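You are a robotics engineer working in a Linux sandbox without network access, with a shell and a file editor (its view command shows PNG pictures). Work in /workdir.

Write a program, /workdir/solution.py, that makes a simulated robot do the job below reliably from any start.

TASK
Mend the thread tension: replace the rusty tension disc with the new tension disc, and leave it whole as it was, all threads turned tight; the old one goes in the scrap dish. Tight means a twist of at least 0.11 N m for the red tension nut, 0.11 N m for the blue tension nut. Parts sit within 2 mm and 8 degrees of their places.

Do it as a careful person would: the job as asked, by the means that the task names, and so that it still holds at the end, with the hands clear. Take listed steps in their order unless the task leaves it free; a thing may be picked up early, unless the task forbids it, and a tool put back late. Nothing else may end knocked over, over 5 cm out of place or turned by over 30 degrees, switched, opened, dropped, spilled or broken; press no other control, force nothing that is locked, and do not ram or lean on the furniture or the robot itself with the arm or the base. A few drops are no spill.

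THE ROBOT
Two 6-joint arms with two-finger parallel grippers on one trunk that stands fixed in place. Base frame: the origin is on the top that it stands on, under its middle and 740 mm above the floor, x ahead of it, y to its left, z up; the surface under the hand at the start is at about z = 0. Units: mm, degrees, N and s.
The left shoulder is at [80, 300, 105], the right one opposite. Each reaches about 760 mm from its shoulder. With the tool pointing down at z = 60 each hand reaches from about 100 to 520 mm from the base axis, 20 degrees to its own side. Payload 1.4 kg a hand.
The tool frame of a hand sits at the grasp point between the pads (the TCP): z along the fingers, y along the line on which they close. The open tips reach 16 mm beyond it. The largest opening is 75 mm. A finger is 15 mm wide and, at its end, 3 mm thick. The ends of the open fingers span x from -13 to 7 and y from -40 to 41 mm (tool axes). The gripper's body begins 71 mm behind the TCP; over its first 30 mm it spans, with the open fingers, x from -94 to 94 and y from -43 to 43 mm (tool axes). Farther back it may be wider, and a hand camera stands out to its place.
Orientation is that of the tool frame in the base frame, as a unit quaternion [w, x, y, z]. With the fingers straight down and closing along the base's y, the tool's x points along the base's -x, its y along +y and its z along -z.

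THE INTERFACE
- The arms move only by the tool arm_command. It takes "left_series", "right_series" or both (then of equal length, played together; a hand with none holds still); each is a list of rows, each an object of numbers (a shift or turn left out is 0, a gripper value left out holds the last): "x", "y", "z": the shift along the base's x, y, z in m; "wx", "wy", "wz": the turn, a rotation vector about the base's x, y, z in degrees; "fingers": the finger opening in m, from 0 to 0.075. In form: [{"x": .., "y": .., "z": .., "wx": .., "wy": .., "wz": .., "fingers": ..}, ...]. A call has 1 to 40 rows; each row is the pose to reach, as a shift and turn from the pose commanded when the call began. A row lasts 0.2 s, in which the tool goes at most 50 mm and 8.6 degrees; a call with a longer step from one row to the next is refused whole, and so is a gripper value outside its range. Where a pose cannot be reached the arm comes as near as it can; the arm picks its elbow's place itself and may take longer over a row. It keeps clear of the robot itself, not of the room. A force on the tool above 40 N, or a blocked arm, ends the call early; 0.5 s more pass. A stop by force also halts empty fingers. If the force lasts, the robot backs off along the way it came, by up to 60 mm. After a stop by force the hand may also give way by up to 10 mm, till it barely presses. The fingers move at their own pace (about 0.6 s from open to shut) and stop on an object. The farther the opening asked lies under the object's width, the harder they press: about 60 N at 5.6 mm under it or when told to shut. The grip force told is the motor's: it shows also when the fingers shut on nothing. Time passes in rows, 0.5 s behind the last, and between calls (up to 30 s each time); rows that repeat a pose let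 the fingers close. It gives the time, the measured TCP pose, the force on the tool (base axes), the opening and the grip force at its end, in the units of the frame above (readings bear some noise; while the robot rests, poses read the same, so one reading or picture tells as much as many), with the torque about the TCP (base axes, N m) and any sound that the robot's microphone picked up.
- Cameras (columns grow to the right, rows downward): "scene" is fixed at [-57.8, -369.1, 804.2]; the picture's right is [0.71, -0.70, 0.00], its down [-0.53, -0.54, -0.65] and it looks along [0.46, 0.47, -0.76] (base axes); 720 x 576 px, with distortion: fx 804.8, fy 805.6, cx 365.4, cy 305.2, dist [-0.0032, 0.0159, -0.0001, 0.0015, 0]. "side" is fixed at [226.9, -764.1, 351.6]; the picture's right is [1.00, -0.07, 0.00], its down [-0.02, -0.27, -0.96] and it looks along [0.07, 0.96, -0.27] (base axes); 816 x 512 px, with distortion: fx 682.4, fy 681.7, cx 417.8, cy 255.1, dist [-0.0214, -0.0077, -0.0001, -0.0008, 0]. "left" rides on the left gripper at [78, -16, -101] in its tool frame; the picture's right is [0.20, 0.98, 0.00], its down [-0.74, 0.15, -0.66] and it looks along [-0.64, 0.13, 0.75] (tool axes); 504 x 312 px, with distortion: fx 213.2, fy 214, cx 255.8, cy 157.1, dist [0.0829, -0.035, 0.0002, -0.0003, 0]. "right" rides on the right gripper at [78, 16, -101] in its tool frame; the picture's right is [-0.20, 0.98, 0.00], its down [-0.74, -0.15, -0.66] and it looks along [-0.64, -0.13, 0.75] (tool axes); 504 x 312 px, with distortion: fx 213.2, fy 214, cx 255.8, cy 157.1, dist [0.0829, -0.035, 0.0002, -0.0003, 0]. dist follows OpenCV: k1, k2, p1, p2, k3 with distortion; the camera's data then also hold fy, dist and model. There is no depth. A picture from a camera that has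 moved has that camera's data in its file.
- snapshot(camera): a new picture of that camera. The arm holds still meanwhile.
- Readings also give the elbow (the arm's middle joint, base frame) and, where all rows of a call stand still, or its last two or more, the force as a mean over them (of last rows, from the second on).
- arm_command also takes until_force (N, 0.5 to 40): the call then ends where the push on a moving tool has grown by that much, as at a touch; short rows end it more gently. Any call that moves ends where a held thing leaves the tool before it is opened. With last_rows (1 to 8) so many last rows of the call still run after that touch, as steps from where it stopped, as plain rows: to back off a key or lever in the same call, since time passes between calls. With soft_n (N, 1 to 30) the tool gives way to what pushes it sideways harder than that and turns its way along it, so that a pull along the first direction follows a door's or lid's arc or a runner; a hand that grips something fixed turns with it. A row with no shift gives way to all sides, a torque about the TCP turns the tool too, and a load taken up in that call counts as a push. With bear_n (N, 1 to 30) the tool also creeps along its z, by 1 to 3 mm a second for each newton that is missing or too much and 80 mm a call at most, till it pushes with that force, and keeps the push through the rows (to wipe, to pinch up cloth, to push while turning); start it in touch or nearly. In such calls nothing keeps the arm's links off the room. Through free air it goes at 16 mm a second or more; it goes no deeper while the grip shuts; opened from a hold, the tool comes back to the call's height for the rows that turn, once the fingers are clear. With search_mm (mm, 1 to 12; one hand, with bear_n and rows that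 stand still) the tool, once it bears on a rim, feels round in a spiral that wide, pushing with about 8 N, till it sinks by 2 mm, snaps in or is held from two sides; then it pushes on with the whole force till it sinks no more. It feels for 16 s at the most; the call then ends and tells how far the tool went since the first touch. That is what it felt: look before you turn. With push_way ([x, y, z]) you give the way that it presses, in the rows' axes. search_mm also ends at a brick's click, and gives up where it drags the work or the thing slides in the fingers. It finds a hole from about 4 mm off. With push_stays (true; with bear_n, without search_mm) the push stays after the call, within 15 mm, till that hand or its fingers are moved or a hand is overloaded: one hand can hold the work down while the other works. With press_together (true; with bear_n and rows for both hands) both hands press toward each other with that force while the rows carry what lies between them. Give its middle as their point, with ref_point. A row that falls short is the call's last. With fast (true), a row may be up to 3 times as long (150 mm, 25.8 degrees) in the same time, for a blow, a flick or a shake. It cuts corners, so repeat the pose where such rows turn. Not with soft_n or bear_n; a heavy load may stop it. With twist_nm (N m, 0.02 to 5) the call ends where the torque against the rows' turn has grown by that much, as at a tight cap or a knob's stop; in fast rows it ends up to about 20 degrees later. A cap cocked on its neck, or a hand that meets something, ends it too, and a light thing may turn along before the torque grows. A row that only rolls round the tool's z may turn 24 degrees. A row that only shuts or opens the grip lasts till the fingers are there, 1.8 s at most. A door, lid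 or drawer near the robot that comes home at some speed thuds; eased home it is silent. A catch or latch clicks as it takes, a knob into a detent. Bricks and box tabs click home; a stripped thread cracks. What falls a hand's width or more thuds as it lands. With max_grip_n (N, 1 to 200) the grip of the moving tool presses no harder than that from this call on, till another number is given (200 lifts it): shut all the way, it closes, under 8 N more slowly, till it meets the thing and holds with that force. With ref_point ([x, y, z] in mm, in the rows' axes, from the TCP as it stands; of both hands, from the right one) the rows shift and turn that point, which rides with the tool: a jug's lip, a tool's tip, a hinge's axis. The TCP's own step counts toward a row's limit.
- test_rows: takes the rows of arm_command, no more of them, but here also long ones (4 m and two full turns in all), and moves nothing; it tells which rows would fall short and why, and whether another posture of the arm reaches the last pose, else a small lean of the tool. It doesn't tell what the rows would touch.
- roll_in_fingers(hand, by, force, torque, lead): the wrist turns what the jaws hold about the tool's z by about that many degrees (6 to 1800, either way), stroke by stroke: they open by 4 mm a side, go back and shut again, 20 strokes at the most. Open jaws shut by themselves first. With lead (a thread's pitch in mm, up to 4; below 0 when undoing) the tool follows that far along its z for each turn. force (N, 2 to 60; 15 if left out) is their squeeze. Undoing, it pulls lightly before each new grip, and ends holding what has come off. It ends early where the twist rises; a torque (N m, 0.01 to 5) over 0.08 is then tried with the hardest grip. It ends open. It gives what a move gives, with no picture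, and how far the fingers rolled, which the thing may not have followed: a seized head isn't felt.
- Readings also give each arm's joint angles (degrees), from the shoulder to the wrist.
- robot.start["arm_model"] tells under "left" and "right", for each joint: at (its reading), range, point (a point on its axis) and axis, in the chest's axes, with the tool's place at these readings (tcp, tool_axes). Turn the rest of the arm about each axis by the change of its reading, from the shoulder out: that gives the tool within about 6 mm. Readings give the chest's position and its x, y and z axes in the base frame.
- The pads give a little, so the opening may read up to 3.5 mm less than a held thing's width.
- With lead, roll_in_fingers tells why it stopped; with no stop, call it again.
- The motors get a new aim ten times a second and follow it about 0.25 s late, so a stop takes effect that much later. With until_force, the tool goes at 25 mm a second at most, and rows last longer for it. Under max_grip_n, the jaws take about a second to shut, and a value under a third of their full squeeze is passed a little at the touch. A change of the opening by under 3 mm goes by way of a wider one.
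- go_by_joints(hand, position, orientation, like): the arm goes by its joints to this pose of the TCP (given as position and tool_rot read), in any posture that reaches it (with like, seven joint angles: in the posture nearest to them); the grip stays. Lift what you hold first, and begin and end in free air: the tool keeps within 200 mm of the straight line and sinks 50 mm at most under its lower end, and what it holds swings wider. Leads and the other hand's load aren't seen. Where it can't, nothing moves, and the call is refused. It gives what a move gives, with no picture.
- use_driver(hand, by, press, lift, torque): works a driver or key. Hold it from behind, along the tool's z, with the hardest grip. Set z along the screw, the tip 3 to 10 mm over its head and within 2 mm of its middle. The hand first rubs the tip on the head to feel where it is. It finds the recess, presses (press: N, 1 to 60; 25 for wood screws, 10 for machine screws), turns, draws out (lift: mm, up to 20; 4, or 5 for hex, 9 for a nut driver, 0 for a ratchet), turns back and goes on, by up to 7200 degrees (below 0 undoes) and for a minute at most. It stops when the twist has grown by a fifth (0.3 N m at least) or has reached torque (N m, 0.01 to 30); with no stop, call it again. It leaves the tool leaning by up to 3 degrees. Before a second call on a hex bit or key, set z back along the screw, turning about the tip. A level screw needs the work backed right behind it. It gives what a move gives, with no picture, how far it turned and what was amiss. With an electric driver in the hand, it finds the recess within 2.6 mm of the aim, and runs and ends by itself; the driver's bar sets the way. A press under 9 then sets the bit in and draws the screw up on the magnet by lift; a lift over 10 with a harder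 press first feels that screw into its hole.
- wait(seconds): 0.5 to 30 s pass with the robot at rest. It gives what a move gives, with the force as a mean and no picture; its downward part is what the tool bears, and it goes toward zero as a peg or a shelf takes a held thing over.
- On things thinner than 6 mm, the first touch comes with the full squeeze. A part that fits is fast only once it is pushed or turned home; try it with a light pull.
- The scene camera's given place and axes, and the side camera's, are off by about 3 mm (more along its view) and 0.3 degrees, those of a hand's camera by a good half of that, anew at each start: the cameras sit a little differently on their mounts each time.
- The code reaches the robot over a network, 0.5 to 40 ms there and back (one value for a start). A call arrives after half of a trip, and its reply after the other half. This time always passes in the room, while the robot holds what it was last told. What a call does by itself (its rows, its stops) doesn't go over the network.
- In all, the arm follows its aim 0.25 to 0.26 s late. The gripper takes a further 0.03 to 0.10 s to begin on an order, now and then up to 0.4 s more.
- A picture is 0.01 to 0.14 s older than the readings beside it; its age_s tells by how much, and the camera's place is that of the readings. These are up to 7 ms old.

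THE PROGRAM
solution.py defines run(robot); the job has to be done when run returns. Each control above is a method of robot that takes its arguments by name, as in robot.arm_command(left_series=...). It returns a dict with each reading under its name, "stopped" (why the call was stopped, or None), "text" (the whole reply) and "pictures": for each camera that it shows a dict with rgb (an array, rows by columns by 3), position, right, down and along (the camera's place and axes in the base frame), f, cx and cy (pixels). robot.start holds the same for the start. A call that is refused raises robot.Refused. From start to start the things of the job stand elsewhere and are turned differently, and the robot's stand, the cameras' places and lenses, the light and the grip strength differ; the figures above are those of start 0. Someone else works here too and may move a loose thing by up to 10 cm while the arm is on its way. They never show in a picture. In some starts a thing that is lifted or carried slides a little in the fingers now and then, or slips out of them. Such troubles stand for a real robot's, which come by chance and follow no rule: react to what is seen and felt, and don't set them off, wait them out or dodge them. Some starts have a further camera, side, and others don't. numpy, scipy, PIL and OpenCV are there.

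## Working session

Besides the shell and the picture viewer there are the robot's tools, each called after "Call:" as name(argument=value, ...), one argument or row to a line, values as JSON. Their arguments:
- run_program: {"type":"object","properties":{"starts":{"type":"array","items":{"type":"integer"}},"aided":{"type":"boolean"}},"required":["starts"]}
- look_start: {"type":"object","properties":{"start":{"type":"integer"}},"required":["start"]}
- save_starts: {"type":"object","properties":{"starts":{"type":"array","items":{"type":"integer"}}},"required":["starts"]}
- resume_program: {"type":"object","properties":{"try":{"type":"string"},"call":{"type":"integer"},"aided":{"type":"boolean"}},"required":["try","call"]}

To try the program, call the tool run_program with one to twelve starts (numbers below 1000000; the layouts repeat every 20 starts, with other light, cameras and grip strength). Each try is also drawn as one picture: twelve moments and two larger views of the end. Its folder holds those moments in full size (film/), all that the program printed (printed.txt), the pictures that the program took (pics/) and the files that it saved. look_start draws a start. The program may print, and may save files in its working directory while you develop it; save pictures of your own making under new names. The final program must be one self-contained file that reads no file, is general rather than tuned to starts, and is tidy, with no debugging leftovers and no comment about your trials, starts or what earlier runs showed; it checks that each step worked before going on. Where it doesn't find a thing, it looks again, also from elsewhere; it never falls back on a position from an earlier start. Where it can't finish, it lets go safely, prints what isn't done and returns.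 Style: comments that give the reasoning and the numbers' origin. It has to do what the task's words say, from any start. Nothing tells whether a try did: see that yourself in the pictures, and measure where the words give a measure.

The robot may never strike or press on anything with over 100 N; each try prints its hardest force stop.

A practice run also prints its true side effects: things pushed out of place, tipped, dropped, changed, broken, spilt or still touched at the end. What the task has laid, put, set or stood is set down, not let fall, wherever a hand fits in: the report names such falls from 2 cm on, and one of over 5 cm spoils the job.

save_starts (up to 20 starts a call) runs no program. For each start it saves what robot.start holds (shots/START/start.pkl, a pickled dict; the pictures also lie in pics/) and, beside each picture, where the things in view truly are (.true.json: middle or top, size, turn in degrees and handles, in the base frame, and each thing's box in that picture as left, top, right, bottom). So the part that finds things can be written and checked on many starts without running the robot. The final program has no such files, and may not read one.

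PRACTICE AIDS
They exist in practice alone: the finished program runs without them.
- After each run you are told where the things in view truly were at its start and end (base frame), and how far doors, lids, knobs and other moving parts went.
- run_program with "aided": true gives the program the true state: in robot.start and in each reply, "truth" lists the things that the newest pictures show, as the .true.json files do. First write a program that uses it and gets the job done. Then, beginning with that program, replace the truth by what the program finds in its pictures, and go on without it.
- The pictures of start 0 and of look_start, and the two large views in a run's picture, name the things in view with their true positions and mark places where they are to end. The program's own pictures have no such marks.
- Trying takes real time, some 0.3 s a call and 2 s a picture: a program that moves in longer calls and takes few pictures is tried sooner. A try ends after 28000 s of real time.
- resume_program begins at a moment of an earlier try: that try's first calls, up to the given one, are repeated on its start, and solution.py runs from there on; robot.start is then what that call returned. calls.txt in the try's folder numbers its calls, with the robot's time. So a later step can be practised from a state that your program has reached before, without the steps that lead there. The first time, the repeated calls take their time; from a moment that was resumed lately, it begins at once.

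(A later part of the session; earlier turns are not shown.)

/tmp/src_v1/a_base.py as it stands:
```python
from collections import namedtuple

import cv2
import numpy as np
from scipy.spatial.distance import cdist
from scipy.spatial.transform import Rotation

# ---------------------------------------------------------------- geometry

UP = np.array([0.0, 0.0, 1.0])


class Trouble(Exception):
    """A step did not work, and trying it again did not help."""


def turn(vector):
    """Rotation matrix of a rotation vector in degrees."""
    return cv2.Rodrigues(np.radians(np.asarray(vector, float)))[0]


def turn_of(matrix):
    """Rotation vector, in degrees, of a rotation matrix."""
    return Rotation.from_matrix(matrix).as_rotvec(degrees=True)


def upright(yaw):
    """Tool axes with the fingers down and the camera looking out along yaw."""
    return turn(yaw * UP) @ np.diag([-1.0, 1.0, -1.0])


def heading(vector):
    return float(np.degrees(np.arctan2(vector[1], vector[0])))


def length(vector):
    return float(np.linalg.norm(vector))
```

Call:
run_program(
  starts=[26,1,18,4,10,15],
  aided=true,
)

```text
start 26: the program ran to its end; ended at 1223 s after 770 calls; force stops 0; side effects: none; picture: runs/036_start26/film.png
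truly, at the start (base frame, mm): tension block middle [300.0, 97.0, 52.0], turned -85.0 degrees; felt pad middle [295.0, 142.0, 54.0], turned -85.0 degrees; tension disc middle [228.0, 266.0, 22.0], turned -85.0 degrees; tension disc middle [295.0, 142.0, 61.0], turned -85.0 degrees; felt pad middle [295.0, 142.0, 65.0], turned -85.0 degrees; spring cup middle [295.0, 142.0, 70.0], turned -85.0 degrees; cone spring middle [295.0, 142.0, 79.0], turned -85.0 degrees; stop washer middle [295.0, 142.0, 90.0], turned -85.0 degrees; felt pad middle [304.0, 53.0, 54.0], turned -85.0 degrees; tension disc middle [304.0, 53.0, 58.0], turned -85.0 degrees; tension disc middle [304.0, 53.0, 61.0], turned -85.0 degrees; felt pad middle [304.0, 53.0, 65.0], turned -85.0 degrees; spring cup middle [304.0, 53.0, 71.0], turned -85.0 degrees; cone spring middle [304.0, 53.0, 79.0], turned -85.0 degrees; stop washer middle [304.0, 53.0, 90.0], turned -85.0 degrees; red tension nut middle [295.0, 142.0, 100.0], turned -85.0 degrees
truly, at the end (base frame, mm): tension block middle [300.0, 97.0, 52.0], turned -85.0 degrees; felt pad middle [295.0, 142.0, 54.0], turned -85.0 degrees; tension disc middle [296.0, 142.0, 58.0], turned -127.0 degrees; tension disc middle [295.0, 142.0, 61.0], turned 166.0 degrees; felt pad middle [296.0, 142.0, 65.0], turned -158.0 degrees; spring cup middle [296.0, 142.0, 71.0], turned -86.0 degrees; cone spring middle [296.0, 141.0, 79.0], turned -85.0 degrees; stop washer middle [296.0, 142.0, 90.0], turned -64.0 degrees; felt pad middle [304.0, 53.0, 54.0], turned -85.0 degrees; tension disc middle [304.0, 53.0, 58.0], turned -85.0 degrees; tension disc middle [304.0, 53.0, 61.0], turned -85.0 degrees; felt pad middle [304.0, 53.0, 65.0], turned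 -85.0 degrees; spring cup middle [304.0, 53.0, 71.0], turned -85.0 degrees; cone spring middle [304.0, 53.0, 79.0], turned -85.0 degrees; stop washer middle [304.0, 53.0, 90.0], turned -85.0 degrees; red tension nut middle [295.0, 142.0, 99.0], turned -32.0 degrees
With the washer: a part has slipped out of the fingers.
[161 282s] !!  washer ok ['z122', '0(true 14)', 'w20', '0', 'w21']
With the felt pad: a part has slipped out of the fingers.
[251 415s] !!  felt pad ok ['z34', '0', 'w27']
With the upper disc: a part has slipped out of the fingers.
[313 513s] !!  upper disc ok ['z34', '0', 'w31']
With the new disc: a part has slipped out of the fingers.
With the upper disc: a part has slipped out of the fingers.
With the felt pad: a part has slipped out of the fingers.
With the cup: a part has slipped out of the fingers.
With the red nut: a part has slipped out of the fingers.
With the red nut: the fingers do not find the nut.
[746 1200s] !!  red nut ok ['z119', '90', 'w24', '90', 'w24', '0', 'w24', 'w24']
Done.
[770 1223s] real 1560 in calls 1485

start 1: the program ran to its end; ended at 1296 s after 775 calls; force stops 0; side effects: none; picture: runs/036_start1/film.png
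truly, at the start (base frame, mm): tension block middle [241.0, -49.0, 52.0], turned -73.0 degrees; felt pad middle [227.0, -6.0, 54.0], turned -73.0 degrees; tension disc middle [225.0, 142.0, 22.0], turned -87.0 degrees; tension disc middle [227.0, -6.0, 61.0], turned -73.0 degrees; felt pad middle [227.0, -6.0, 65.0], turned -73.0 degrees; spring cup middle [227.0, -6.0, 70.0], turned -73.0 degrees; cone spring middle [227.0, -6.0, 79.0], turned -73.0 degrees; stop washer middle [227.0, -6.0, 90.0], turned -73.0 degrees; felt pad middle [254.0, -92.0, 54.0], turned -73.0 degrees; tension disc middle [254.0, -92.0, 58.0], turned -73.0 degrees; tension disc middle [254.0, -92.0, 61.0], turned -73.0 degrees; felt pad middle [254.0, -92.0, 65.0], turned -73.0 degrees; spring cup middle [254.0, -92.0, 71.0], turned -73.0 degrees; cone spring middle [254.0, -92.0, 79.0], turned -73.0 degrees; stop washer middle [254.0, -92.0, 90.0], turned -73.0 degrees; red tension nut middle [227.0, -6.0, 100.0], turned -73.0 degrees
truly, at the end (base frame, mm): tension block middle [241.0, -49.0, 52.0], turned -73.0 degrees; felt pad middle [227.0, -5.0, 54.0], turned -73.0 degrees; tension disc middle [227.0, -6.0, 58.0], turned -93.0 degrees; tension disc middle [228.0, -6.0, 61.0], turned -127.0 degrees; felt pad middle [227.0, -6.0, 65.0], turned -108.0 degrees; spring cup middle [228.0, -6.0, 71.0], turned -74.0 degrees; cone spring middle [227.0, -6.0, 79.0], turned -76.0 degrees; stop washer middle [228.0, -6.0, 90.0], turned -76.0 degrees; felt pad middle [254.0, -92.0, 54.0], turned -73.0 degrees; tension disc middle [254.0, -92.0, 58.0], turned -73.0 degrees; tension disc middle [254.0, -92.0, 61.0], turned -73.0 degrees; felt pad middle [254.0, -92.0, 65.0], turned -73.0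 degrees; spring cup middle [254.0, -92.0, 71.0], turned -73.0 degrees; cone spring middle [254.0, -92.0, 79.0], turned -73.0 degrees; stop washer middle [254.0, -92.0, 90.0], turned -73.0 degrees; red tension nut middle [227.0, -6.0, 99.0], turned -55.0 degrees
With the red nut: a part has slipped out of the fingers.
[107 192s] !!  red nut ok ['z121', '0', 'w23']
With the felt pad: a part has slipped out of the fingers.
[234 380s] !!  felt pad ok ['0(true 35)', 'w27']
With the upper disc: a part has slipped out of the fingers.
[292 469s] !!  upper disc ok ['z33', '0', 'w31']
With the rusty disc: a part has slipped out of the fingers.
[449 795s] !!  rusty disc ok ['z150', '0', 'w0', '0', 'w0', '0', 'w0', '0', 'w30', '0', 'w32']
With the upper disc: a part has slipped out of the fingers.
[565 984s] !!  upper disc ok ['z120', '0', 'w30', '0', 'w32']
With the washer: a part has slipped out of the fingers.
[772 1294s] !! FAILED ['z110', 'w20', 'w23', 'w23', 'w23']
Done.
[775 1296s] real 1652 in calls 1516

start 18: the program ran to its end; ended at 977 s after 631 calls; force stops 0; side effects: none; picture: runs/036_start18/film.png
truly, at the start (base frame, mm): tension block middle [150.0, 63.0, 52.0], turned -90.0 degrees; felt pad middle [150.0, 108.0, 54.0], turned -90.0 degrees; tension disc middle [178.0, 248.0, 22.0], turned -85.0 degrees; tension disc middle [150.0, 108.0, 61.0], turned -90.0 degrees; felt pad middle [150.0, 108.0, 65.0], turned -90.0 degrees; spring cup middle [150.0, 108.0, 70.0], turned -90.0 degrees; cone spring middle [150.0, 108.0, 79.0], turned -90.0 degrees; stop washer middle [150.0, 108.0, 90.0], turned -90.0 degrees; felt pad middle [150.0, 18.0, 54.0], turned -90.0 degrees; tension disc middle [150.0, 18.0, 58.0], turned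 -90.0 degrees; tension disc middle [150.0, 18.0, 61.0], turned -90.0 degrees; felt pad middle [150.0, 18.0, 65.0], turned -90.0 degrees; spring cup middle [150.0, 18.0, 71.0], turned -90.0 degrees; cone spring middle [150.0, 18.0, 79.0], turned -90.0 degrees; stop washer middle [150.0, 18.0, 90.0], turned -90.0 degrees; red tension nut middle [150.0, 108.0, 100.0], turned -90.0 degrees
truly, at the end (base frame, mm): tension block middle [150.0, 63.0, 52.0], turned -90.0 degrees; felt pad middle [150.0, 109.0, 54.0], turned -86.0 degrees; tension disc middle [150.0, 108.0, 58.0], turned -126.0 degrees; tension disc middle [150.0, 109.0, 61.0], turned -128.0 degrees; felt pad middle [150.0, 108.0, 65.0], turned -102.0 degrees; spring cup middle [150.0, 108.0, 70.0], turned 74.0 degrees; cone spring middle [149.0, 107.0, 79.0], turned -92.0 degrees; stop washer middle [150.0, 108.0, 90.0], turned 18.0 degrees; felt pad middle [150.0, 18.0, 54.0], turned -90.0 degrees; tension disc middle [150.0, 18.0, 58.0], turned -90.0 degrees; tension disc middle [150.0, 18.0, 61.0], turned -90.0 degrees; felt pad middle [150.0, 18.0, 65.0], turned -90.0 degrees; spring cup middle [150.0, 18.0, 71.0], turned -90.0 degrees; cone spring middle [150.0, 18.0, 79.0], turned -90.0 degrees; stop washer middle [150.0, 18.0, 90.0], turned -90.0 degrees; red tension nut middle [-52.0, 226.0, 8.0], turned -170.0 degrees
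With the washer: a part has slipped out of the fingers.
[144 243s] !!  washer ok ['z35', '0', 'w20']
With the cup: a part has slipped out of the fingers.
With the upper disc: a part has slipped out of the fingers.
[364 574s] !!  upper disc ok ['z122', '0', 'w31']
With the cup: a part has slipped out of the fingers.
[484 771s] !!  cup ok ['z121', '10(true 0)', 'w28', '0', 'w29']
With the red nut: a part has slipped out of the fingers.
With the red nut: the fingers do not find the nut.
[629 973s] !! FAILED ['z118', '53(true 0) FAR', '90(true 0) FAR', '95(true 0) FAR', '90(true 0) FAR']
Stopped: the red nut has fallen and is nowhere to be seen.
Not done: put on the red nut; tighten the blue nut.
[631 977s] real 1145 in calls 1076

start 4: the program ran to its end; ended at 452 s after 299 calls; force stops 0; side effects: none; picture: runs/036_start4/film.png
truly, at the start (base frame, mm): tension block middle [142.0, 84.0, 52.0], turned -86.0 degrees; tension disc middle [175.0, 266.0, 22.0], turned -85.0 degrees; tension disc middle [139.0, 129.0, 61.0], turned -86.0 degrees; felt pad middle [139.0, 129.0, 65.0], turned -86.0 degrees; spring cup middle [139.0, 129.0, 70.0], turned -86.0 degrees; cone spring middle [139.0, 129.0, 79.0], turned -86.0 degrees; stop washer middle [139.0, 129.0, 90.0], turned -86.0 degrees; tension disc middle [145.0, 39.0, 58.0], turned -86.0 degrees; tension disc middle [145.0, 39.0, 61.0], turned -86.0 degrees; felt pad middle [145.0, 39.0, 65.0], turned -86.0 degrees; spring cup middle [145.0, 39.0, 71.0], turned -86.0 degrees; cone spring middle [145.0, 39.0, 79.0], turned -86.0 degrees; stop washer middle [145.0, 39.0, 90.0], turned -86.0 degrees; red tension nut middle [139.0, 129.0, 100.0], turned -86.0 degrees; blue tension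 nut middle [145.0, 39.0, 99.0], turned -86.0 degrees; rusty tension disc middle [139.0, 129.0, 58.0], turned -86.0 degrees
truly, at the end (base frame, mm): tension block middle [142.0, 84.0, 52.0], turned -86.0 degrees; felt pad middle [139.0, 130.0, 54.0], turned -87.0 degrees; tension disc middle [158.0, 223.0, 8.0], turned 73.0 degrees; tension disc middle [161.0, 447.0, 22.0], turned 17.0 degrees; felt pad middle [241.0, 332.0, 22.0], turned -68.0 degrees; spring cup middle [246.0, 272.0, 24.0], turned -66.0 degrees; cone spring middle [204.0, 360.0, 15.0], turned -14.0 degrees; stop washer middle [236.0, 392.0, 22.0], turned -66.0 degrees; tension disc middle [145.0, 39.0, 58.0], turned -86.0 degrees; tension disc middle [145.0, 39.0, 61.0], turned -86.0 degrees; felt pad middle [145.0, 39.0, 65.0], turned -86.0 degrees; spring cup middle [145.0, 39.0, 71.0], turned -86.0 degrees; cone spring middle [145.0, 39.0, 79.0], turned -86.0 degrees; stop washer middle [145.0, 39.0, 90.0], turned -86.0 degrees; red tension nut middle [232.0, 451.0, 28.0], turned -48.0 degrees; blue tension nut middle [145.0, 39.0, 99.0], turned -86.0 degrees
With the cup: a part has slipped out of the fingers.
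With the new disc: a part has slipped out of the fingers.
[297 449s] !! FAILED ['z119', '161(true 149) FAR', '88(true 149) FAR', '0(true 149) FAR', '180(true 149) FAR']
Stopped: the new disc has fallen and is nowhere to be seen.
Not done: put on the new disc; put on the upper disc; put on the felt pad; put on the cup; put on the spring; put on the washer; put on the red nut; tighten the blue nut.
[299 452s] real 644 in calls 614

start 10: the program ran to its end; ended at 1482 s after 859 calls; force stops 0; side effects: none; picture: runs/036_start10/film.png
truly, at the start (base frame, mm): tension block middle [170.0, 95.0, 52.0], turned -95.0 degrees; tension disc middle [225.0, 254.0, 22.0], turned -88.0 degrees; tension disc middle [174.0, 140.0, 61.0], turned -95.0 degrees; felt pad middle [174.0, 140.0, 65.0], turned -95.0 degrees; spring cup middle [174.0, 140.0, 70.0], turned -95.0 degrees; cone spring middle [174.0, 140.0, 79.0], turned -95.0 degrees; stop washer middle [174.0, 140.0, 90.0], turned -95.0 degrees; tension disc middle [166.0, 50.0, 58.0], turned -95.0 degrees; tension disc middle [166.0, 50.0, 61.0], turned -95.0 degrees; felt pad middle [166.0, 50.0, 65.0], turned -95.0 degrees; spring cup middle [166.0, 50.0, 71.0], turned -95.0 degrees; cone spring middle [166.0, 50.0, 79.0], turned -95.0 degrees; stop washer middle [166.0, 50.0, 90.0], turned -95.0 degrees; red tension nut middle [174.0, 140.0, 100.0], turned -95.0 degrees; blue tension nut middle [166.0, 50.0, 99.0], turned -95.0 degrees; rusty tension disc middle [174.0, 140.0, 58.0], turned -95.0 degrees
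truly, at the end (base frame, mm): tension block middle [170.0, 95.0, 52.0], turned -95.0 degrees; tension disc middle [174.0, 140.0, 58.0], turned -134.0 degrees; tension disc middle [174.0, 139.0, 61.0], turned 155.0 degrees; felt pad middle [174.0, 140.0, 65.0], turned -98.0 degrees; spring cup middle [174.0, 139.0, 71.0], turned -97.0 degrees; cone spring middle [174.0, 139.0, 79.0], turned -146.0 degrees; stop washer middle [174.0, 140.0, 90.0], turned -44.0 degrees; tension disc middle [166.0, 50.0, 58.0], turned -95.0 degrees; tension disc middle [166.0, 50.0, 61.0], turned -95.0 degrees; felt pad middle [166.0, 50.0, 65.0], turned -95.0 degrees; spring cup middle [166.0, 50.0, 71.0], turned -95.0 degrees; cone spring middle [166.0, 50.0, 79.0], turned -95.0 degrees; stop washer middle [166.0, 50.0, 90.0], turned -95.0 degrees; red tension nut middle [174.0, 140.0, 99.0], turned -66.0 degrees; blue tension nut middle [166.0, 50.0, 99.0], turned -119.0 degrees; rusty tension disc middle [329.0, 46.0, 6.0], turned -116.0 degrees
With the red nut: a part has slipped out of the fingers.
[233 449s] !!  red nut ok ['z120', '180 FAR', 'w24', '180 FAR', 'w24', '90 FAR', 'w24', '90 FAR', 'w24', '0 FAR', 'w23']
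With the washer: a part has slipped out of the fingers.
[295 546s] !!  washer ok ['z36', '0 FAR', 'w21']
With the upper disc: a part has slipped out of the fingers.
[431 749s] !!  upper disc ok ['z37', '0', 'w31']
With the washer: a part has slipped out of the fingers.
With the red nut: a part has slipped out of the fingers.
With the red nut: the fingers do not find the nut.
[836 1460s] !!  red nut ok ['z120', '180', 'w23', '180 FAR', 'w23', '90 FAR', 'w24', '90 FAR', 'w24', '0 FAR', 'w23', 'w24']
Done.
[859 1482s] real 1791 in calls 1689

start 15: the program ran to its end; ended at 1102 s after 692 calls; force stops 0; side effects: none; picture: runs/036_start15/film.png
truly, at the start (base frame, mm): tension block middle [345.0, 120.0, 52.0], turned -61.0 degrees; felt pad middle [324.0, 159.0, 54.0], turned -61.0 degrees; tension disc middle [281.0, 310.0, 22.0], turned -86.0 degrees; tension disc middle [324.0, 159.0, 61.0], turned -61.0 degrees; felt pad middle [324.0, 159.0, 65.0], turned -61.0 degrees; spring cup middle [324.0, 159.0, 70.0], turned -61.0 degrees; cone spring middle [324.0, 159.0, 79.0], turned -61.0 degrees; stop washer middle [324.0, 159.0, 90.0], turned -61.0 degrees; felt pad middle [367.0, 80.0, 54.0], turned -61.0 degrees; tension disc middle [367.0, 80.0, 58.0], turned -61.0 degrees; tension disc middle [367.0, 80.0, 61.0], turned -61.0 degrees; felt pad middle [367.0, 80.0, 65.0], turned -61.0 degrees; spring cup middle [367.0, 80.0, 71.0], turned -61.0 degrees; cone spring middle [367.0, 80.0, 79.0], turned -61.0 degrees; stop washer middle [367.0, 80.0, 90.0], turned -61.0 degrees; red tension nut middle [324.0, 159.0, 100.0], turned -61.0 degrees
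truly, at the end (base frame, mm): tension block middle [345.0, 120.0, 52.0], turned -61.0 degrees; felt pad middle [324.0, 160.0, 54.0], turned -61.0 degrees; tension disc middle [323.0, 159.0, 58.0], turned -81.0 degrees; tension disc middle [323.0, 160.0, 61.0], turned -63.0 degrees; felt pad middle [324.0, 159.0, 65.0], turned -63.0 degrees; spring cup middle [324.0, 159.0, 71.0], turned -63.0 degrees; cone spring middle [325.0, 160.0, 79.0], turned 118.0 degrees; stop washer middle [324.0, 159.0, 90.0], turned -67.0 degrees; felt pad middle [367.0, 80.0, 54.0], turned -61.0 degrees; tension disc middle [367.0, 80.0, 58.0], turned -61.0 degrees; tension disc middle [367.0, 80.0, 61.0], turned -61.0 degrees; felt pad middle [367.0, 80.0, 65.0], turned -61.0 degrees; spring cup middle [367.0, 80.0, 71.0], turned -61.0 degrees; cone spring middle [367.0, 80.0, 79.0], turned -61.0 degrees; stop washer middle [367.0, 80.0, 90.0], turned -61.0 degrees; red tension nut middle [324.0, 159.0, 99.0], turned -49.0 degrees
With the red nut: a part has slipped out of the fingers.
[115 203s] !!  red nut ok ['z121', '0', 'w24']
With the upper disc: a part has slipped out of the fingers.
With the spring: a part has slipped out of the fingers.
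[472 763s] !!  spring ok ['z123', '102', 'w20', '102', 'w20', '0', 'w17']
With the red nut: the hand does not come to its place over the block.
[663 1074s] !!  red nut ok ['z110', '0', 'w24', 'w23']
Done.
[692 1102s] real 1724 in calls 1656
```

```bash
cd /workdir && grep -n "environ\|__import__" src/*; wc -l src/*; cat dev/final.sh; cat src/a_base.py
```

```text
   58 src/a_base.py
  500 src/b_vision.py
  144 src/c_arm.py
  241 src/d_hand.py
  599 src/e_job.py
 1542 total
#!/bin/sh
cd /workdir; cat src/[a-z]_*.py > solution.py; python3 -c "import ast;ast.parse(open('solution.py').read())"; python3 -m pyflakes solution.py 2>/dev/null; wc -l solution.py; date
"""Replace the rusty tension disc on the red post, and leave both nuts tight.

The left hand does the job alone. It undoes the red nut, lays the nut and the
five parts under it on the tray, sets the rusty disc in the scrap dish, builds
the stack up again on the new disc, and tightens both nuts.

The holes leave 0.6 mm of play, while the arm's readings are millimetres and
degrees off. So the hand's camera is fitted to the outlines of the block and the
tray at every stop, and a Kalman filter learns the arm's errors from the fits.
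Units are mm, degrees and N.
"""
from collections import namedtuple
from functools import partial

import cv2
import numpy as np
from scipy.spatial.distance import cdist
from scipy.spatial.transform import Rotation

# ---------------------------------------------------------------- geometry

UP = np.array([0.0, 0.0, 1.0])


class Trouble(Exception):
    """A step did not work, and trying it again did not help."""


class Lost(Trouble):
    """A part has slipped out of the fingers, or is not where it was left."""


def turn(vector):
    """Rotation matrix of a rotation vector in degrees."""
    return cv2.Rodrigues(np.radians(np.asarray(vector, float)))[0]


def turn_of(matrix):
    """Rotation vector, in degrees, of a rotation matrix."""
    return Rotation.from_matrix(matrix).as_rotvec(degrees=True)


def upright(yaw, lean=0):
    """Tool axes with the fingers down and the camera looking out along yaw; the hand may lean that way."""
    return turn(yaw * UP) @ turn([0, lean, 0]) @ np.diag([-1.0, 1.0, -1.0])


def heading(vector):
    return float(np.degrees(np.arctan2(vector[1], vector[0])))


def length(vector):
    return float(np.linalg.norm(vector))


def unit(vectors):
    return vectors / np.maximum(np.linalg.norm(vectors, axis=-1, keepdims=True), 1e-9)
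```

```bash
cd /workdir && cat src/b_vision.py
```

```text
# ---------------------------------------------------------------- outlines
# An outline is a row of points on a thing's silhouette, each with its tangent
# and its outward direction. Sizes were measured in calibrated pictures, as the
# edges appear there (rounded corners make them a little smaller than drawn).

# Weights of R, G and B that make the inside of an outline the brighter side.
BRIGHT, DARK = (0.33, 0.34, 0.33), (0, -1, 0)
RED, BLUE = (1, -1, 0), (-1, 0, 1)
WOOD, WOOD_ON_GREEN = (1, 0, -1), (1, -0.5, -0.5)

# Block frame: x from the red post to the blue one, origin on the table.
RED_POST, BLUE_POST = np.array([-45.0, 0.0]), np.array([45.0, 0.0])
RED_DOT, BLUE_DOT = np.array([-45.0, -28.0]), np.array([45.0, -28.0])
DOT_Z, NUT_Z = 29.3, 101.0
# Tray frame: two rows of four pegs, 60 mm by 70 mm apart.
PEGS = [np.array([x, y]) for y in (-35.0, 35.0) for x in (-90.0, -30.0, 30.0, 90.0)]
TIP = 15.05                  # the fingers' flat ends, along the tool's z


def circle(centre, radius, count):
    angle = (np.arange(count) + 0.5) * 2 * np.pi / count
    out = np.c_[np.cos(angle), np.sin(angle)]
    return centre + radius * out, out


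def rectangle(half_x, half_y, corner, apart, rounded=False):
    """Points about so far apart; sharp corners are left out."""
    points, outs = [], []
    along_x = np.linspace(-1, 1, int(2 * half_x / apart)) * (half_x - corner - 1)
    along_y = np.linspace(-1, 1, int(2 * half_y / apart)) * (half_y - corner - 1)
    for side in (1, -1):
        points += [(x, side * half_y) for x in along_x] + [(side * half_x, y) for y in along_y]
        outs += [(0, side)] * len(along_x) + [(side, 0)] * len(along_y)
    if rounded:
        arc, out = circle(np.zeros(2), corner, 24)
        points += list(arc + np.sign(out) * [half_x - corner, half_y - corner])
        outs += list(out)
    return np.array(points, float), np.array(outs, float)


def prism(shape, near_z, far_z, eye):
    """Seen from above, an upright prism ends at its foot on the near side, at its top beyond."""
    points, out = shape
    near = ((eye[:2] - points) * out).sum(1) > 0
    zero = np.zeros(len(points))
    return (np.c_[points, np.where(near, near_z, far_z)],
            np.c_[-out[:, 1], out[:, 0], zero], np.c_[out, zero])


def flanks(centre, radius, low, high, eye, count):
    """The two upright silhouette lines of a cylinder."""
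    to_eye = eye[:2] - centre
    spread = np.arccos(min(1.0, radius / length(to_eye)))
    angle = np.repeat(np.arctan2(to_eye[1], to_eye[0]) + np.array([spread, -spread]), count)
    out = np.c_[np.cos(angle), np.sin(angle), 0 * angle]
    z = np.tile(low + (high - low) * (np.arange(count) + 0.5) / count, 2)
    return np.c_[centre + radius * out[:, :2], z], np.tile(UP, (2 * count, 1)), out


def in_line_of_sight(points, eye, centre, radius, low, high):
    """Which points have this upright cylinder before or behind them."""
    ray = eye - points
    ends = np.sort(np.clip((np.array([[low], [high]]) - points[:, 2]) / ray[:, 2], -1e3, 1), 0)
    nearest = ((centre - points[:, :2]) * ray[:, :2]).sum(1) / (ray[:, :2] ** 2).sum(1)
    along = np.clip(nearest, ends[0], ends[1])[:, None]
    return np.linalg.norm(points[:, :2] + along * ray[:, :2] - centre, axis=1) < radius


class Outlines:
    """All outline points of a thing that are clear of its own other bodies."""

    def __init__(self, lines, bodies, eye):
        # lines: (kind, colour weights, outline, index of the body it belongs to)
        counts = [len(line[2][0]) for line in lines]
        points, tangents, outs = (np.vstack([line[2][i] for line in lines]) for i in range(3))
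        kinds, weights, owners = (np.repeat([line[i] for line in lines], counts, 0) for i in (0, 1, 3))
        clear = np.ones(len(points), bool)
        for index, body in enumerate(bodies):
            clear &= (owners == index) | ~in_line_of_sight(points, eye, *body)
        self.points, self.tangents, self.outs = points[clear], tangents[clear], outs[clear]
        self.kinds, self.weights = kinds[clear], weights[clear]


def block_outlines(eye, red_nut_on):
    lines = [("plate", BRIGHT, prism(rectangle(87.9, 37.85, 12.3, 4, True), 22.0, 28.0, eye), -1)]
    bodies = []
    for post, dot, colour in ((RED_POST, RED_DOT, RED), (BLUE_POST, BLUE_DOT, BLUE)):
        lines.append(("dot", colour, prism(circle(dot, 4.62, 20), DOT_Z, DOT_Z, eye), -1))
        # The stack, the wire thread guide behind it, and the nut.
        bodies += [(post, 17.5, 28, 75), (post, 12, 75, 93), (post + [0, 30], 5, 28, 58),
                   (post, 13.5, 92, 107)]
        if red_nut_on or colour is BLUE:
            own = len(bodies) - 1
            lines += [("nut", colour, prism(circle(post, 12.04, 36), 95.9, 105.7, eye), own),
                      ("nut", colour, flanks(post, 12.04, 95.9, 105.7, eye, 3), own)]
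    return Outlines(lines, bodies, eye)


def tray_outlines(eye, taken):
    points, out = rectangle(124.85, 69.95, 3, 2.5)
    lines = [(kind, WOOD_ON_GREEN, prism((points[own], out[own]), 0.7, 9.05, eye), -1)
             for kind, own in (("end", out[:, 0] != 0), ("side", out[:, 1] != 0))]
    bodies = []
    for index, peg in enumerate(PEGS):
        own = len(bodies)
        bodies.append((peg, 9, 6, 20))
        if index in taken:
            bodies.append((peg, 17.5, 19, 20 + max(12, taken[index])))
            continue
        bodies.append((peg, 3.8, 20, 32))
        lines += [("peg", WOOD, prism(circle(peg, 7.4, 20), 6.35, 19.25, eye), own),
                  ("peg", WOOD, flanks(peg, 7.4, 6.35, 19.25, eye, 4), own),
                  ("pin", WOOD, prism(circle(peg, 2.23, 10), 19.25, 30.3, eye), own + 1)]
    return Outlines(lines, bodies, eye)


def finger_outlines(opening):
    """Tool frame. Per edge: its ends (y counted from the pad), points, outward direction."""
    edges = [((-28.79, 0.82, -12), (-8.39, 0.09, 11), 14, (-0.8, 0, 0.6)),
             ((-3, 0.25, TIP), (4, 0.25, TIP), 6, (0, 0, 1)),
             ((6.07, 0.6, TIP), (6.07, 1.4, TIP), 3, (0.7, 0, 0.7)),
             ((6.8, 2.9, 13), (6.9, 6.56, -8), 14, (0, 1, 0))]
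    lines = []
    for mirror in np.array([[1, 1, 1], [1, -1, 1]]):
        for first, last, count, out in edges:
            points = (np.linspace(first, last, count) + [0, opening / 2, 0]) * mirror
            tangent = (points[-1] - points[0]) / length(points[-1] - points[0])
            outline = points, np.tile(tangent, (count, 1)), np.tile(out * mirror, (count, 1))
            lines.append(("finger", DARK, outline, -1))
    return Outlines(lines, [], None)


def finger_hulls(opening):
    """Corners of the convex pieces of the two fingers, in the tool frame."""
    pieces = ([(6, 0, 15), (-4, 0, 15), (7, 3, 14), (7, 6.5, -8), (-29, 0, -12)],
              [(7, 6.5, -8), (-29, 0, -12), (-50, 0, -42), (10, 0, -72), (10, 22, -50), (10, 23, -72)])
    return [(np.array(piece) + [0, opening / 2, 0]) * [1, side, 1]
            for piece in pieces for side in (1, -1)]


# ---------------------------------------------------------------- pictures

class Picture:
    """A picture of the hand's camera, with its colour cast taken out."""

    def __init__(self, data):
        self.data = data
        rgb = data["rgb"].astype(np.float32)
        # The gripper's body is neutral grey and always fills the bottom middle.
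        grey = np.median(rgb[285:305, 170:290].reshape(-1, 3), 0)
        self.rgb = rgb * (grey.mean() / grey)
        self.height, self.width = rgb.shape[:2]
        self.covered = np.zeros(rgb.shape[:2], np.uint8)
        self.covered[240:, 90:440] = 1

    def pixels(self, points):
        """Pixels of points given in the camera's axes."""
        k1, k2, p1, p2 = self.data["dist"][:4]
        depth = np.maximum(points[..., 2], 1e-3)
        x, y = points[..., 0] / depth, points[..., 1] / depth
        r2 = np.minimum(x * x + y * y, 2.5)       # the lens model holds only inside the picture
        scale = 1 + k1 * r2 + k2 * r2 * r2
        u = x * scale + 2 * p1 * x * y + p2 * (r2 + 2 * x * x)
        v = y * scale + p1 * (r2 + 2 * y * y) + 2 * p2 * x * y
        return np.stack([self.data["cx"] + self.data["f"] * u, self.data["cy"] + self.data["fy"] * v], -1)

    def on_plane(self, pixel, camera, z):
        """Where a pixel's ray meets the level plane z."""
        data = self.data
        lens = np.array([[data["f"], 0, data["cx"]], [0, data["fy"], data["cy"]], [0, 0, 1]])
        flat = cv2.undistortPoints(np.array([[pixel]], float), lens, np.array(data["dist"]))[0, 0]
        eye, axes = camera
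        ray = axes @ np.r_[flat, 1]
        return eye + ray * (z - eye[2]) / min(ray[2], -1e-3)

    def cover(self, points):
        """Mark the hull of these points (camera axes) as hiding what lies behind."""
        hull = cv2.convexHull(np.round(self.pixels(points)).astype(np.int32))
        cv2.fillConvexPoly(self.covered, hull, 1)
        cv2.polylines(self.covered, [hull], True, 1, 7)

    def shows(self, points, pixels, behind_fingers=True):
        u, v = pixels[..., 0], pixels[..., 1]
        inside = ((points[..., 2] > 20) & (u > 4) & (u < self.width - 5) & (v > 4) & (v < self.height - 5))
        if behind_fingers:
            inside &= self.covered[np.clip(v, 0, self.height - 1).astype(int),
                                   np.clip(u, 0, self.width - 1).astype(int)] == 0
        return inside

    def sample(self, pixels, image=None):
        pixels = np.clip(pixels, -10, 1000).astype(np.float32)
        return cv2.remap(self.rgb if image is None else image, pixels[..., 0], pixels[..., 1],
                         cv2.INTER_LINEAR, borderMode=cv2.BORDER_REPLICATE)

    def mask(self, colour):
        """Pixels of one of the job's plain colours, by ratios that shading leaves alone."""
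        r, g, b = np.moveaxis(cv2.GaussianBlur(self.rgb, (0, 0), 0.8), -1, 0) + 5
        found = {"red": (r > 1.9 * g) & (r > 1.9 * b) & (g < 1.35 * b),
                 "blue": (b > 1.4 * r) & (b > 1.2 * g),
                 "wood": (r > 1.4 * b) & (r - g > 0.25 * (r - b)) & (r - g < 0.65 * (r - b)),
                 "green": (g > 1.12 * r) & (g > 1.08 * b)}[colour]
        return (found & (self.covered == 0)).astype(np.uint8)

    def from_above(self, image, camera, z, grid):
        """An image laid onto the plane z at the grid's x and y; zero where it shows nothing."""
        eye, axes = camera
        points = (np.dstack([grid, np.full(grid.shape[:2], z)]) - eye) @ axes
        pixels = self.pixels(points)
        return self.sample(pixels, image.astype(np.float32)) * self.shows(points, pixels)

    def edges(self, outlines, camera, reach, behind_fingers=True):
        """Seek each outline point's edge along its normal, up to reach pixels either way.

        Gives which points are in view, the edges' pixels, the normals, and the
        steps in colour (zero where there is no edge).
        """
        eye, axes = camera
        points = (outlines.points - eye) @ axes
        pixels = self.pixels(points)
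        along = self.pixels(points + 0.1 * outlines.tangents @ axes) - pixels
        along /= np.maximum(np.linalg.norm(along, axis=1), 1e-9)[:, None]
        normals = np.c_[along[:, 1], -along[:, 0]]
        outward = self.pixels(points + 0.1 * outlines.outs @ axes) - pixels
        normals *= np.sign((normals * outward).sum(1))[:, None]
        seen = self.shows(points, pixels, behind_fingers)

        steps = np.arange(-reach - 2, reach + 2.01, 0.5)
        line = pixels[:, None] + steps[None, :, None] * normals[:, None]
        colours = sum(self.sample(line + side * along[:, None]) for side in (-0.8, 0, 0.8)) / 3
        value = (colours * outlines.weights[:, None]).sum(-1)
        drop = (value[:, :-4] + value[:, 1:-3] - value[:, 3:-1] - value[:, 4:]) / 2
        steps = steps[2:-2]
        nearness = 1 - 0.3 * (steps[1:-1] / (reach + 1)) ** 2
        best, rows = np.argmax(drop[:, 1:-1] * nearness, 1) + 1, np.arange(len(drop))
        before, peak, after = (drop[rows, best + i] for i in (-1, 0, 1))
        bend = np.minimum(before - 2 * peak + after, -1e-6)
        offsets = steps[best] + 0.5 * np.clip(0.5 * (before - after) / bend, -1, 1)
        found = seen & (peak > 5) & (peak >= before) & (peak >= after)     # grain stays under 5
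        return seen, pixels + offsets[:, None] * normals, normals, peak * found


# ---------------------------------------------------------------- first guesses

CELL = 2.5
TABLE_GRID = np.dstack(np.meshgrid(np.arange(0, 560, CELL), np.arange(-420, 620, CELL), indexing="ij"))


def guess_block(picture, camera):
    """Poses (x, y, yaw) that put a red and a blue blob on the nuts or the dots, best first."""
    marks = {}
    for colour, post, dot in (("red", RED_POST, RED_DOT), ("blue", BLUE_POST, BLUE_DOT)):
        marks[colour] = []
        _, _, stats, centres = cv2.connectedComponentsWithStats(picture.mask(colour))
        for area, centre in zip(stats[1:, 4], centres[1:]):
            for own, z, face in ((post, NUT_Z, 560.0), (dot, DOT_Z, 55.0)):      # mm^2 seen aslant
                place = picture.on_plane(centre, camera, z)
                depth = (place - camera[0]) @ camera[1][:, 2]
                misfit = abs(np.log(area * (depth / picture.data["f"]) ** 2 / face))
                if misfit < 1 and area > 8:
                    marks[colour].append((own, place[:2], misfit))
    guesses = []
    for red_own, red, red_misfit in marks["red"]:
        for blue_own, blue, blue_misfit in marks["blue"]:
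            stretch = abs(length(blue - red) - length(blue_own - red_own))
            if stretch < 20:             # a camera 6 degrees off stretches the pair that much
                yaw = heading(blue - red) - heading(blue_own - red_own)
                middle = (red + blue) / 2 - turn(yaw * UP)[:2, :2] @ (red_own + blue_own) / 2
                misfit = stretch / 10 + red_misfit + blue_misfit + 2 * (red_own[1] != blue_own[1])
                guesses.append((misfit, np.r_[middle, (yaw + 270) % 360 - 270]))
    return [pose for _, pose in sorted(guesses, key=lambda guess: guess[0])[:4]]


def guess_tray(picture, camera):
    """Poses that lay the rim and pegs on wood colour, and the floor on no table green."""
    wood = cv2.GaussianBlur(picture.from_above(picture.mask("wood"), camera, 11, TABLE_GRID), (0, 0), 1.5)
    green = picture.from_above(picture.mask("green"), camera, 11, TABLE_GRID)
    if wood.sum() * CELL ** 2 < 1200:           # less than a third of the rim
        return []
    span = np.arange(-150, 151, CELL)
    patch = np.dstack(np.meshgrid(span, span, indexing="ij"))
    guesses = []
    for yaw in range(-180, 0, 4):               # the tray looks the same after half a turn
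        own = patch @ turn(yaw * UP)[:2, :2]
        edge = np.maximum(np.abs(own[..., 0]) - 122, np.abs(own[..., 1]) - 67)
        pegs = np.min([np.linalg.norm(own - peg, axis=-1) for peg in PEGS], 0)
        wooden = ((np.abs(edge) < 5) | (pegs < 10)).astype(np.float32)
        score = (cv2.filter2D(wood, -1, wooden, borderType=cv2.BORDER_CONSTANT)
                 - 0.3 * cv2.filter2D(green, -1, (edge < -6).astype(np.float32), borderType=cv2.BORDER_CONSTANT))
        best = np.unravel_index(np.argmax(score), score.shape)
        guesses.append((-score[best], np.r_[TABLE_GRID[best], yaw]))
    return [pose for _, pose in sorted(guesses, key=lambda guess: guess[0])[:3]]


def find_dish(picture, camera):
    """Middle of the scrap dish, and the share of its face that shows red; None if there is none.

    Seen on the plane at half its height, the dish is a red box of some 130 by 115 mm.
    """
    red = picture.from_above(picture.mask("red"), camera, 15, TABLE_GRID)
    seen = picture.from_above(np.ones(picture.covered.shape), camera, 15, TABLE_GRID)
    span = np.arange(-110, 111, CELL)
    patch = np.dstack(np.meshgrid(span, span, indexing="ij"))
    found = []
    for yaw in range(0, 180, 10):
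        box = (np.abs(patch @ turn(yaw * UP)[:2, :2]) < [65, 57]).all(-1).astype(np.float32)
        # What stands before the dish is not red either, so that counts less than red does.
        score = cv2.filter2D(red - 0.3 * (seen - red), -1, box / box.sum(), borderType=cv2.BORDER_CONSTANT)
        best = np.unravel_index(np.argmax(cv2.GaussianBlur(score, (0, 0), 2)), score.shape)
        found.append((score[best], TABLE_GRID[best]))
    share, middle = max(found, key=lambda item: item[0])
    return (middle, share) if share > 0.3 else None


def rust_heights(picture, camera):
    """Heights at which rust colour shows on the side of the red post's stack (block frame)."""
    eye, axes = camera
    angles = np.radians(heading(eye[:2] - RED_POST) + np.linspace(-40, 40, 15))
    heights = np.arange(50, 96, 0.5)
    points = np.stack(np.broadcast_arrays(RED_POST[0] + 16 * np.cos(angles), RED_POST[1] + 16 * np.sin(angles),
                                          heights[:, None]), -1)
    r, g, _ = picture.sample(picture.pixels((points - eye) @ axes)).mean(1).T
    rust = (r - g) / (r + g)                 # 0.15 to 0.3 on the disc, under 0.05 on steel and felt
    return heights[rust > max(0.08, 0.6 * rust.max())]


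def bare_pegs(picture, camera):
    """For each peg in view, how much of its shoulder shows as wood (tray frame)."""
    eye, axes = camera
    shares = {}
    for index, peg in enumerate(PEGS):
        points = (np.c_[circle(peg, 5.8, 16)[0], np.full(16, 19.5)] - eye) @ axes
        pixels = picture.pixels(points)
        if picture.shows(points, pixels).all():
            shares[index] = picture.sample(pixels[None], picture.mask("wood").astype(np.float32)).mean()
    return shares


def rim_arcs(part):
    """Points, from the foot's middle along the tool's axes, and tangents of a part's far and near rim."""
    lower, upper = part.profile[:2]
    near = upper if part.name == "cup" else lower        # the cup's bright lip outdoes its foot
    points, tangents = [], []
    for (radius, height), angles in ((upper, np.linspace(120, 240, 19)), (near, np.linspace(-55, 55, 10))):
        cos, sin = np.cos(np.radians(angles)), np.sin(np.radians(angles))
        points.append(np.c_[radius * cos, radius * sin, np.full(len(cos), -height)])
        tangents.append(np.c_[-sin, cos, 0 * cos])
    return np.vstack(points), np.vstack(tangents)


def find_held(picture, camera, part, foot):
    """How far a held part lies from where it is thought to be, along the tool's x."""
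    eye, axes = camera
    points, tangents = rim_arcs(part)
    shifts = np.arange(-6, 6.01, 0.1)
    places = (points + foot + shifts[:, None, None] * [1, 0, 0] - eye) @ axes
    pixels = picture.pixels(places)
    along = picture.pixels(places + 0.1 * tangents @ axes) - pixels
    normals = along[..., ::-1] * [1, -1] / np.linalg.norm(along, axis=-1, keepdims=True)
    steps = np.linalg.norm(picture.sample(pixels + 0.8 * normals) - picture.sample(pixels - 0.8 * normals), axis=-1)
    return shifts[np.argmax(np.sqrt(steps).mean(1) - 0.04 * shifts ** 2)]


# ---------------------------------------------------------------- a part that has fallen
# A view is a picture with its camera. floor gives the height of what lies under points.

def find_change(earlier_views, views, floor, bodies, around):
    """Where, around a spot and apart from some cylinders, views differ most from earlier ones.

    An earlier view has two cameras: one lines it up by the tray, one by the block. Gives how much
    of a part's size has changed (0 to 1), the spot, and from where that is seen.
    """
    def laid_out(picture, camera):
        channels = cv2.split(np.log(cv2.GaussianBlur(picture.rgb, (0, 0), 1) + 15))
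        return np.dstack([picture.from_above(channel, camera, 10, TABLE_GRID) for channel in channels])

    points = np.dstack([TABLE_GRID, np.full(TABLE_GRID.shape[:2], 10.0)])
    votes, seen = [], 0.04
    for (earlier, cameras), (picture, camera) in zip(earlier_views, views):
        old, new = [laid_out(earlier, then) for then in cameras], laid_out(picture, camera)
        low, high = cv2.erode(np.min(old, 0), None), cv2.dilate(np.max(old, 0), None)
        # Only the table, the tray and the block count: taller things shift with the slightest step.
        table = cv2.dilate(earlier.from_above(earlier.mask("green"), cameras[0], 10, TABLE_GRID), None, iterations=2)
        counts = (np.minimum(low, cv2.erode(new, None))[..., 0] > 0) & (table + floor(points) > 0)
        new -= np.median((new - old[0])[counts], 0) if counts.any() else 0
        for body in bodies:
            counts[counts] = ~in_line_of_sight(points[counts], camera[0], *body)
        # A change goes beyond the old colours of a cell's neighbours, by more than grain (3 %) or shade (14 %).
        change = np.clip(np.maximum(new - high - 0.03, low - new - 0.14).max(-1) / 0.1, 0, 1)
        steepness = counts * unit(camera[0] - points)[..., 2] ** 4
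        votes.append(steepness * change)
        seen = seen + steepness
    likely = 1 / (1 + (np.linalg.norm(points - around, axis=-1) / 280) ** 4)      # parts roll 200 mm or less
    votes = np.array([cv2.GaussianBlur(likely * vote / seen, (0, 0), 3).ravel() for vote in votes])
    best = np.argmax(votes.sum(0))
    eye = np.average([camera[0] for _, camera in views], 0, votes[:, best] + 1e-6)
    return votes[:, best].sum(), points.reshape(-1, 3)[best], eye


def part_outlines(part, middles, axes, eye):
    """For many poses of a part: points on the edges that show, and tangents as long as their share."""
    profile = np.array(part.profile) - [0, part.height / 2]
    sight = unit(eye - middles)
    top_shows = (axes * sight).sum(1) > 0
    middles, axes, side = middles[:, None], axes[:, None], unit(np.cross(axes, sight))[:, None]
    front = np.cross(side, axes)
    # The whole near rim, the front of the far one, the near end of the hole, and a hub under the foot.
    # A narrow hole counts double, as it tells the ends apart.
    near = top_shows.astype(int)
    rings = [(near, np.arange(0, 360, 15), 1), (1 - near, np.arange(-81, 82, 18), 1),
             (2 + near, np.arange(0, 360, 36), 2 if profile[2, 0] < 4 else 1)]
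    rings += [([4], np.arange(0, 360, 20), ~top_shows[:, None, None])] * (len(profile) > 4)
    points, tangents = [], []
    for index, angles, shows in rings:
        radius, height = profile[index].T[..., None, None]
        cos, sin = np.cos(np.radians(angles))[:, None], np.sin(np.radians(angles))[:, None]
        points.append(middles + height * axes + radius * (cos * front + sin * side))
        tangents.append((cos * side - sin * front) * radius * np.radians(angles[1] - angles[0]) * shows)
    for flank in (side, -side):
        line = np.stack([flank[:, 0], axes[:, 0]], 1)
        points.append(middles + np.linspace(profile[0], profile[1], 7)[1:-1] @ line)
        tangents.append(np.tile((profile[1] - profile[0]) / 5, (5, 1)) @ line)
    return np.concatenate(points, 1), np.concatenate(tangents, 1)


def slopes(picture, blur):
    """Products xx, xy and yy of the picture's colour gradients, in logarithms, so that shade matters little."""
    image = np.log(cv2.GaussianBlur(picture.rgb, (0, 0), blur) + 40)
    x, y = (cv2.Sobel(image, -1, *order, scale=blur / 8) for order in ((1, 0), (0, 1)))
    return np.dstack([(x * x).sum(-1), (x * y).sum(-1), (y * y).sum(-1)])


def edge_match(part, middles, axes, views, images):
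    """For many poses of a part, the share of its outline that has a clear edge running along it."""
    matched, total = 0, 1e-6
    for (picture, (eye, camera_axes)), image in zip(views, images):
        points, tangents = part_outlines(part, middles, axes, eye)
        points = (points - eye) @ camera_axes
        pixels = picture.pixels(points)
        along = picture.pixels(points + 0.1 * tangents @ camera_axes) - pixels
        weights = 10 * np.linalg.norm(along, axis=-1) * picture.shows(points, pixels)
        u, v = np.moveaxis(unit(along), -1, 0)
        xx, xy, yy = np.moveaxis(picture.sample(pixels, image), -1, 0)
        lengthwise = np.maximum(xx * u * u + 2 * xy * u * v + yy * v * v, 0)
        edge = np.maximum(np.sqrt(np.maximum(xx + yy - lengthwise, 0)) - np.sqrt(lengthwise), 0)
        matched += (weights * edge ** 2 / (edge ** 2 + 0.05 ** 2)).sum(1)       # grain stays under 0.05
        total += weights.sum(1)
    # A short outline fits by chance more easily than a long one.
    return matched / total * (total / np.median(total)) ** 0.3


def reach_down(part, axes):
    """How far below its middle a part ends, for each way its axis (foot to top) may point."""
    radius, height = (np.array(part.profile) - [0, part.height / 2]).T
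    return (radius * np.linalg.norm(axes[..., :2], axis=-1, keepdims=True) - height * axes[..., 2:]).max(-1)


def at_rest(part, axes):
    """The nearest axes with which a part can lie on a level floor: on either end or, if tall, on its side."""
    (low_radius, low), (high_radius, high) = part.profile[:2]
    rests = np.array([1, -1] + [(high_radius - low_radius) / (high - low)] * (high - low > 6))
    z = rests[np.argmin(np.abs(np.arcsin(axes[..., 2:]) - np.arcsin(rests)), -1)][..., None]
    return unit(axes * [1, 1, 0] + [1e-6, 0, 0]) * np.sqrt(1 - z ** 2) + z * UP


def locate(part, views, floor, near, eye):
    """Middle, axis and edge match of a part that lies about on the line from the eye through a spot.

    Poses of all kinds are varied at random, ever less and on ever sharper pictures, and the best
    are kept. Every second one is at rest and counts for more: the others need something to lean on.
    """
    at_rest_bonus = 1.06 if floor(circle(near[:2], 30, 12)[0]).any() else 1.5
    random = np.random.default_rng(0)
    ray = (eye - near) / (eye - near)[2]
    sights = unit(np.array([camera[0] for _, camera in views]) - near)
    middles = near + ray * random.uniform(-12, 25, (120, 50, 1)) + random.normal(size=(120, 50, 3)) * [6, 6, 0]
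    axes = np.tile(unit(random.normal(size=(120, 1, 3))), (1, 50, 1))
    for blur, keep, step in ((3, 120, 3), (2, 120, 1.5), (1.2, 60, 1), (1.2, 20, 0.7),
                             (1, 12, 0.5), (0.7, 8, 0.3), (0.7, 8, 0.2), (0.7, 1, 0)):
        axes[:, ::2] = at_rest(part, axes[:, ::2])
        middles[..., 2] = np.maximum(middles[..., 2], floor(middles) + reach_down(part, axes) - 1)
        aside = np.linalg.norm(middles - near - ray * (middles - near)[..., 2:], axis=-1)
        scores = edge_match(part, middles.reshape(-1, 3), axes.reshape(-1, 3), views,
                            [slopes(picture, blur) for picture, _ in views]).reshape(aside.shape)
        scores /= 1 + (aside / 25) ** 4
        scores[:, ::2] *= at_rest_bonus
        if part.height < 8:      # seen edge on, a thin part would fit any straight edge
            scores *= np.minimum(1, 0.3 + np.abs(axes @ sights.T).max(-1))
        if part.name == "cup":   # turned over it matches less, as its wall then mirrors the table
            scores[axes[..., 2] < -0.99] *= 1.08
        families = np.argsort(-scores.max(1))[:keep]
        best = families, scores[families].argmax(1)
        middles, axes = middles[best][:, None], axes[best][:, None]
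        if 0.2 < step < 1:       # turned over, it shows nearly the same rims: try both
            rims = part.profile[0][1] + part.profile[1][1] - part.height
            middles, axes = np.vstack([middles, middles + rims * axes]), np.vstack([axes, -axes])
        spread = step * random.normal(size=(2, len(axes), 50, 3))
        spread[:, :, :2] = 0
        middles, axes = middles + spread[0], unit(axes + spread[1] / 12)
    return middles[0, 0], axes[0, 0], scores.max() / at_rest_bonus
```

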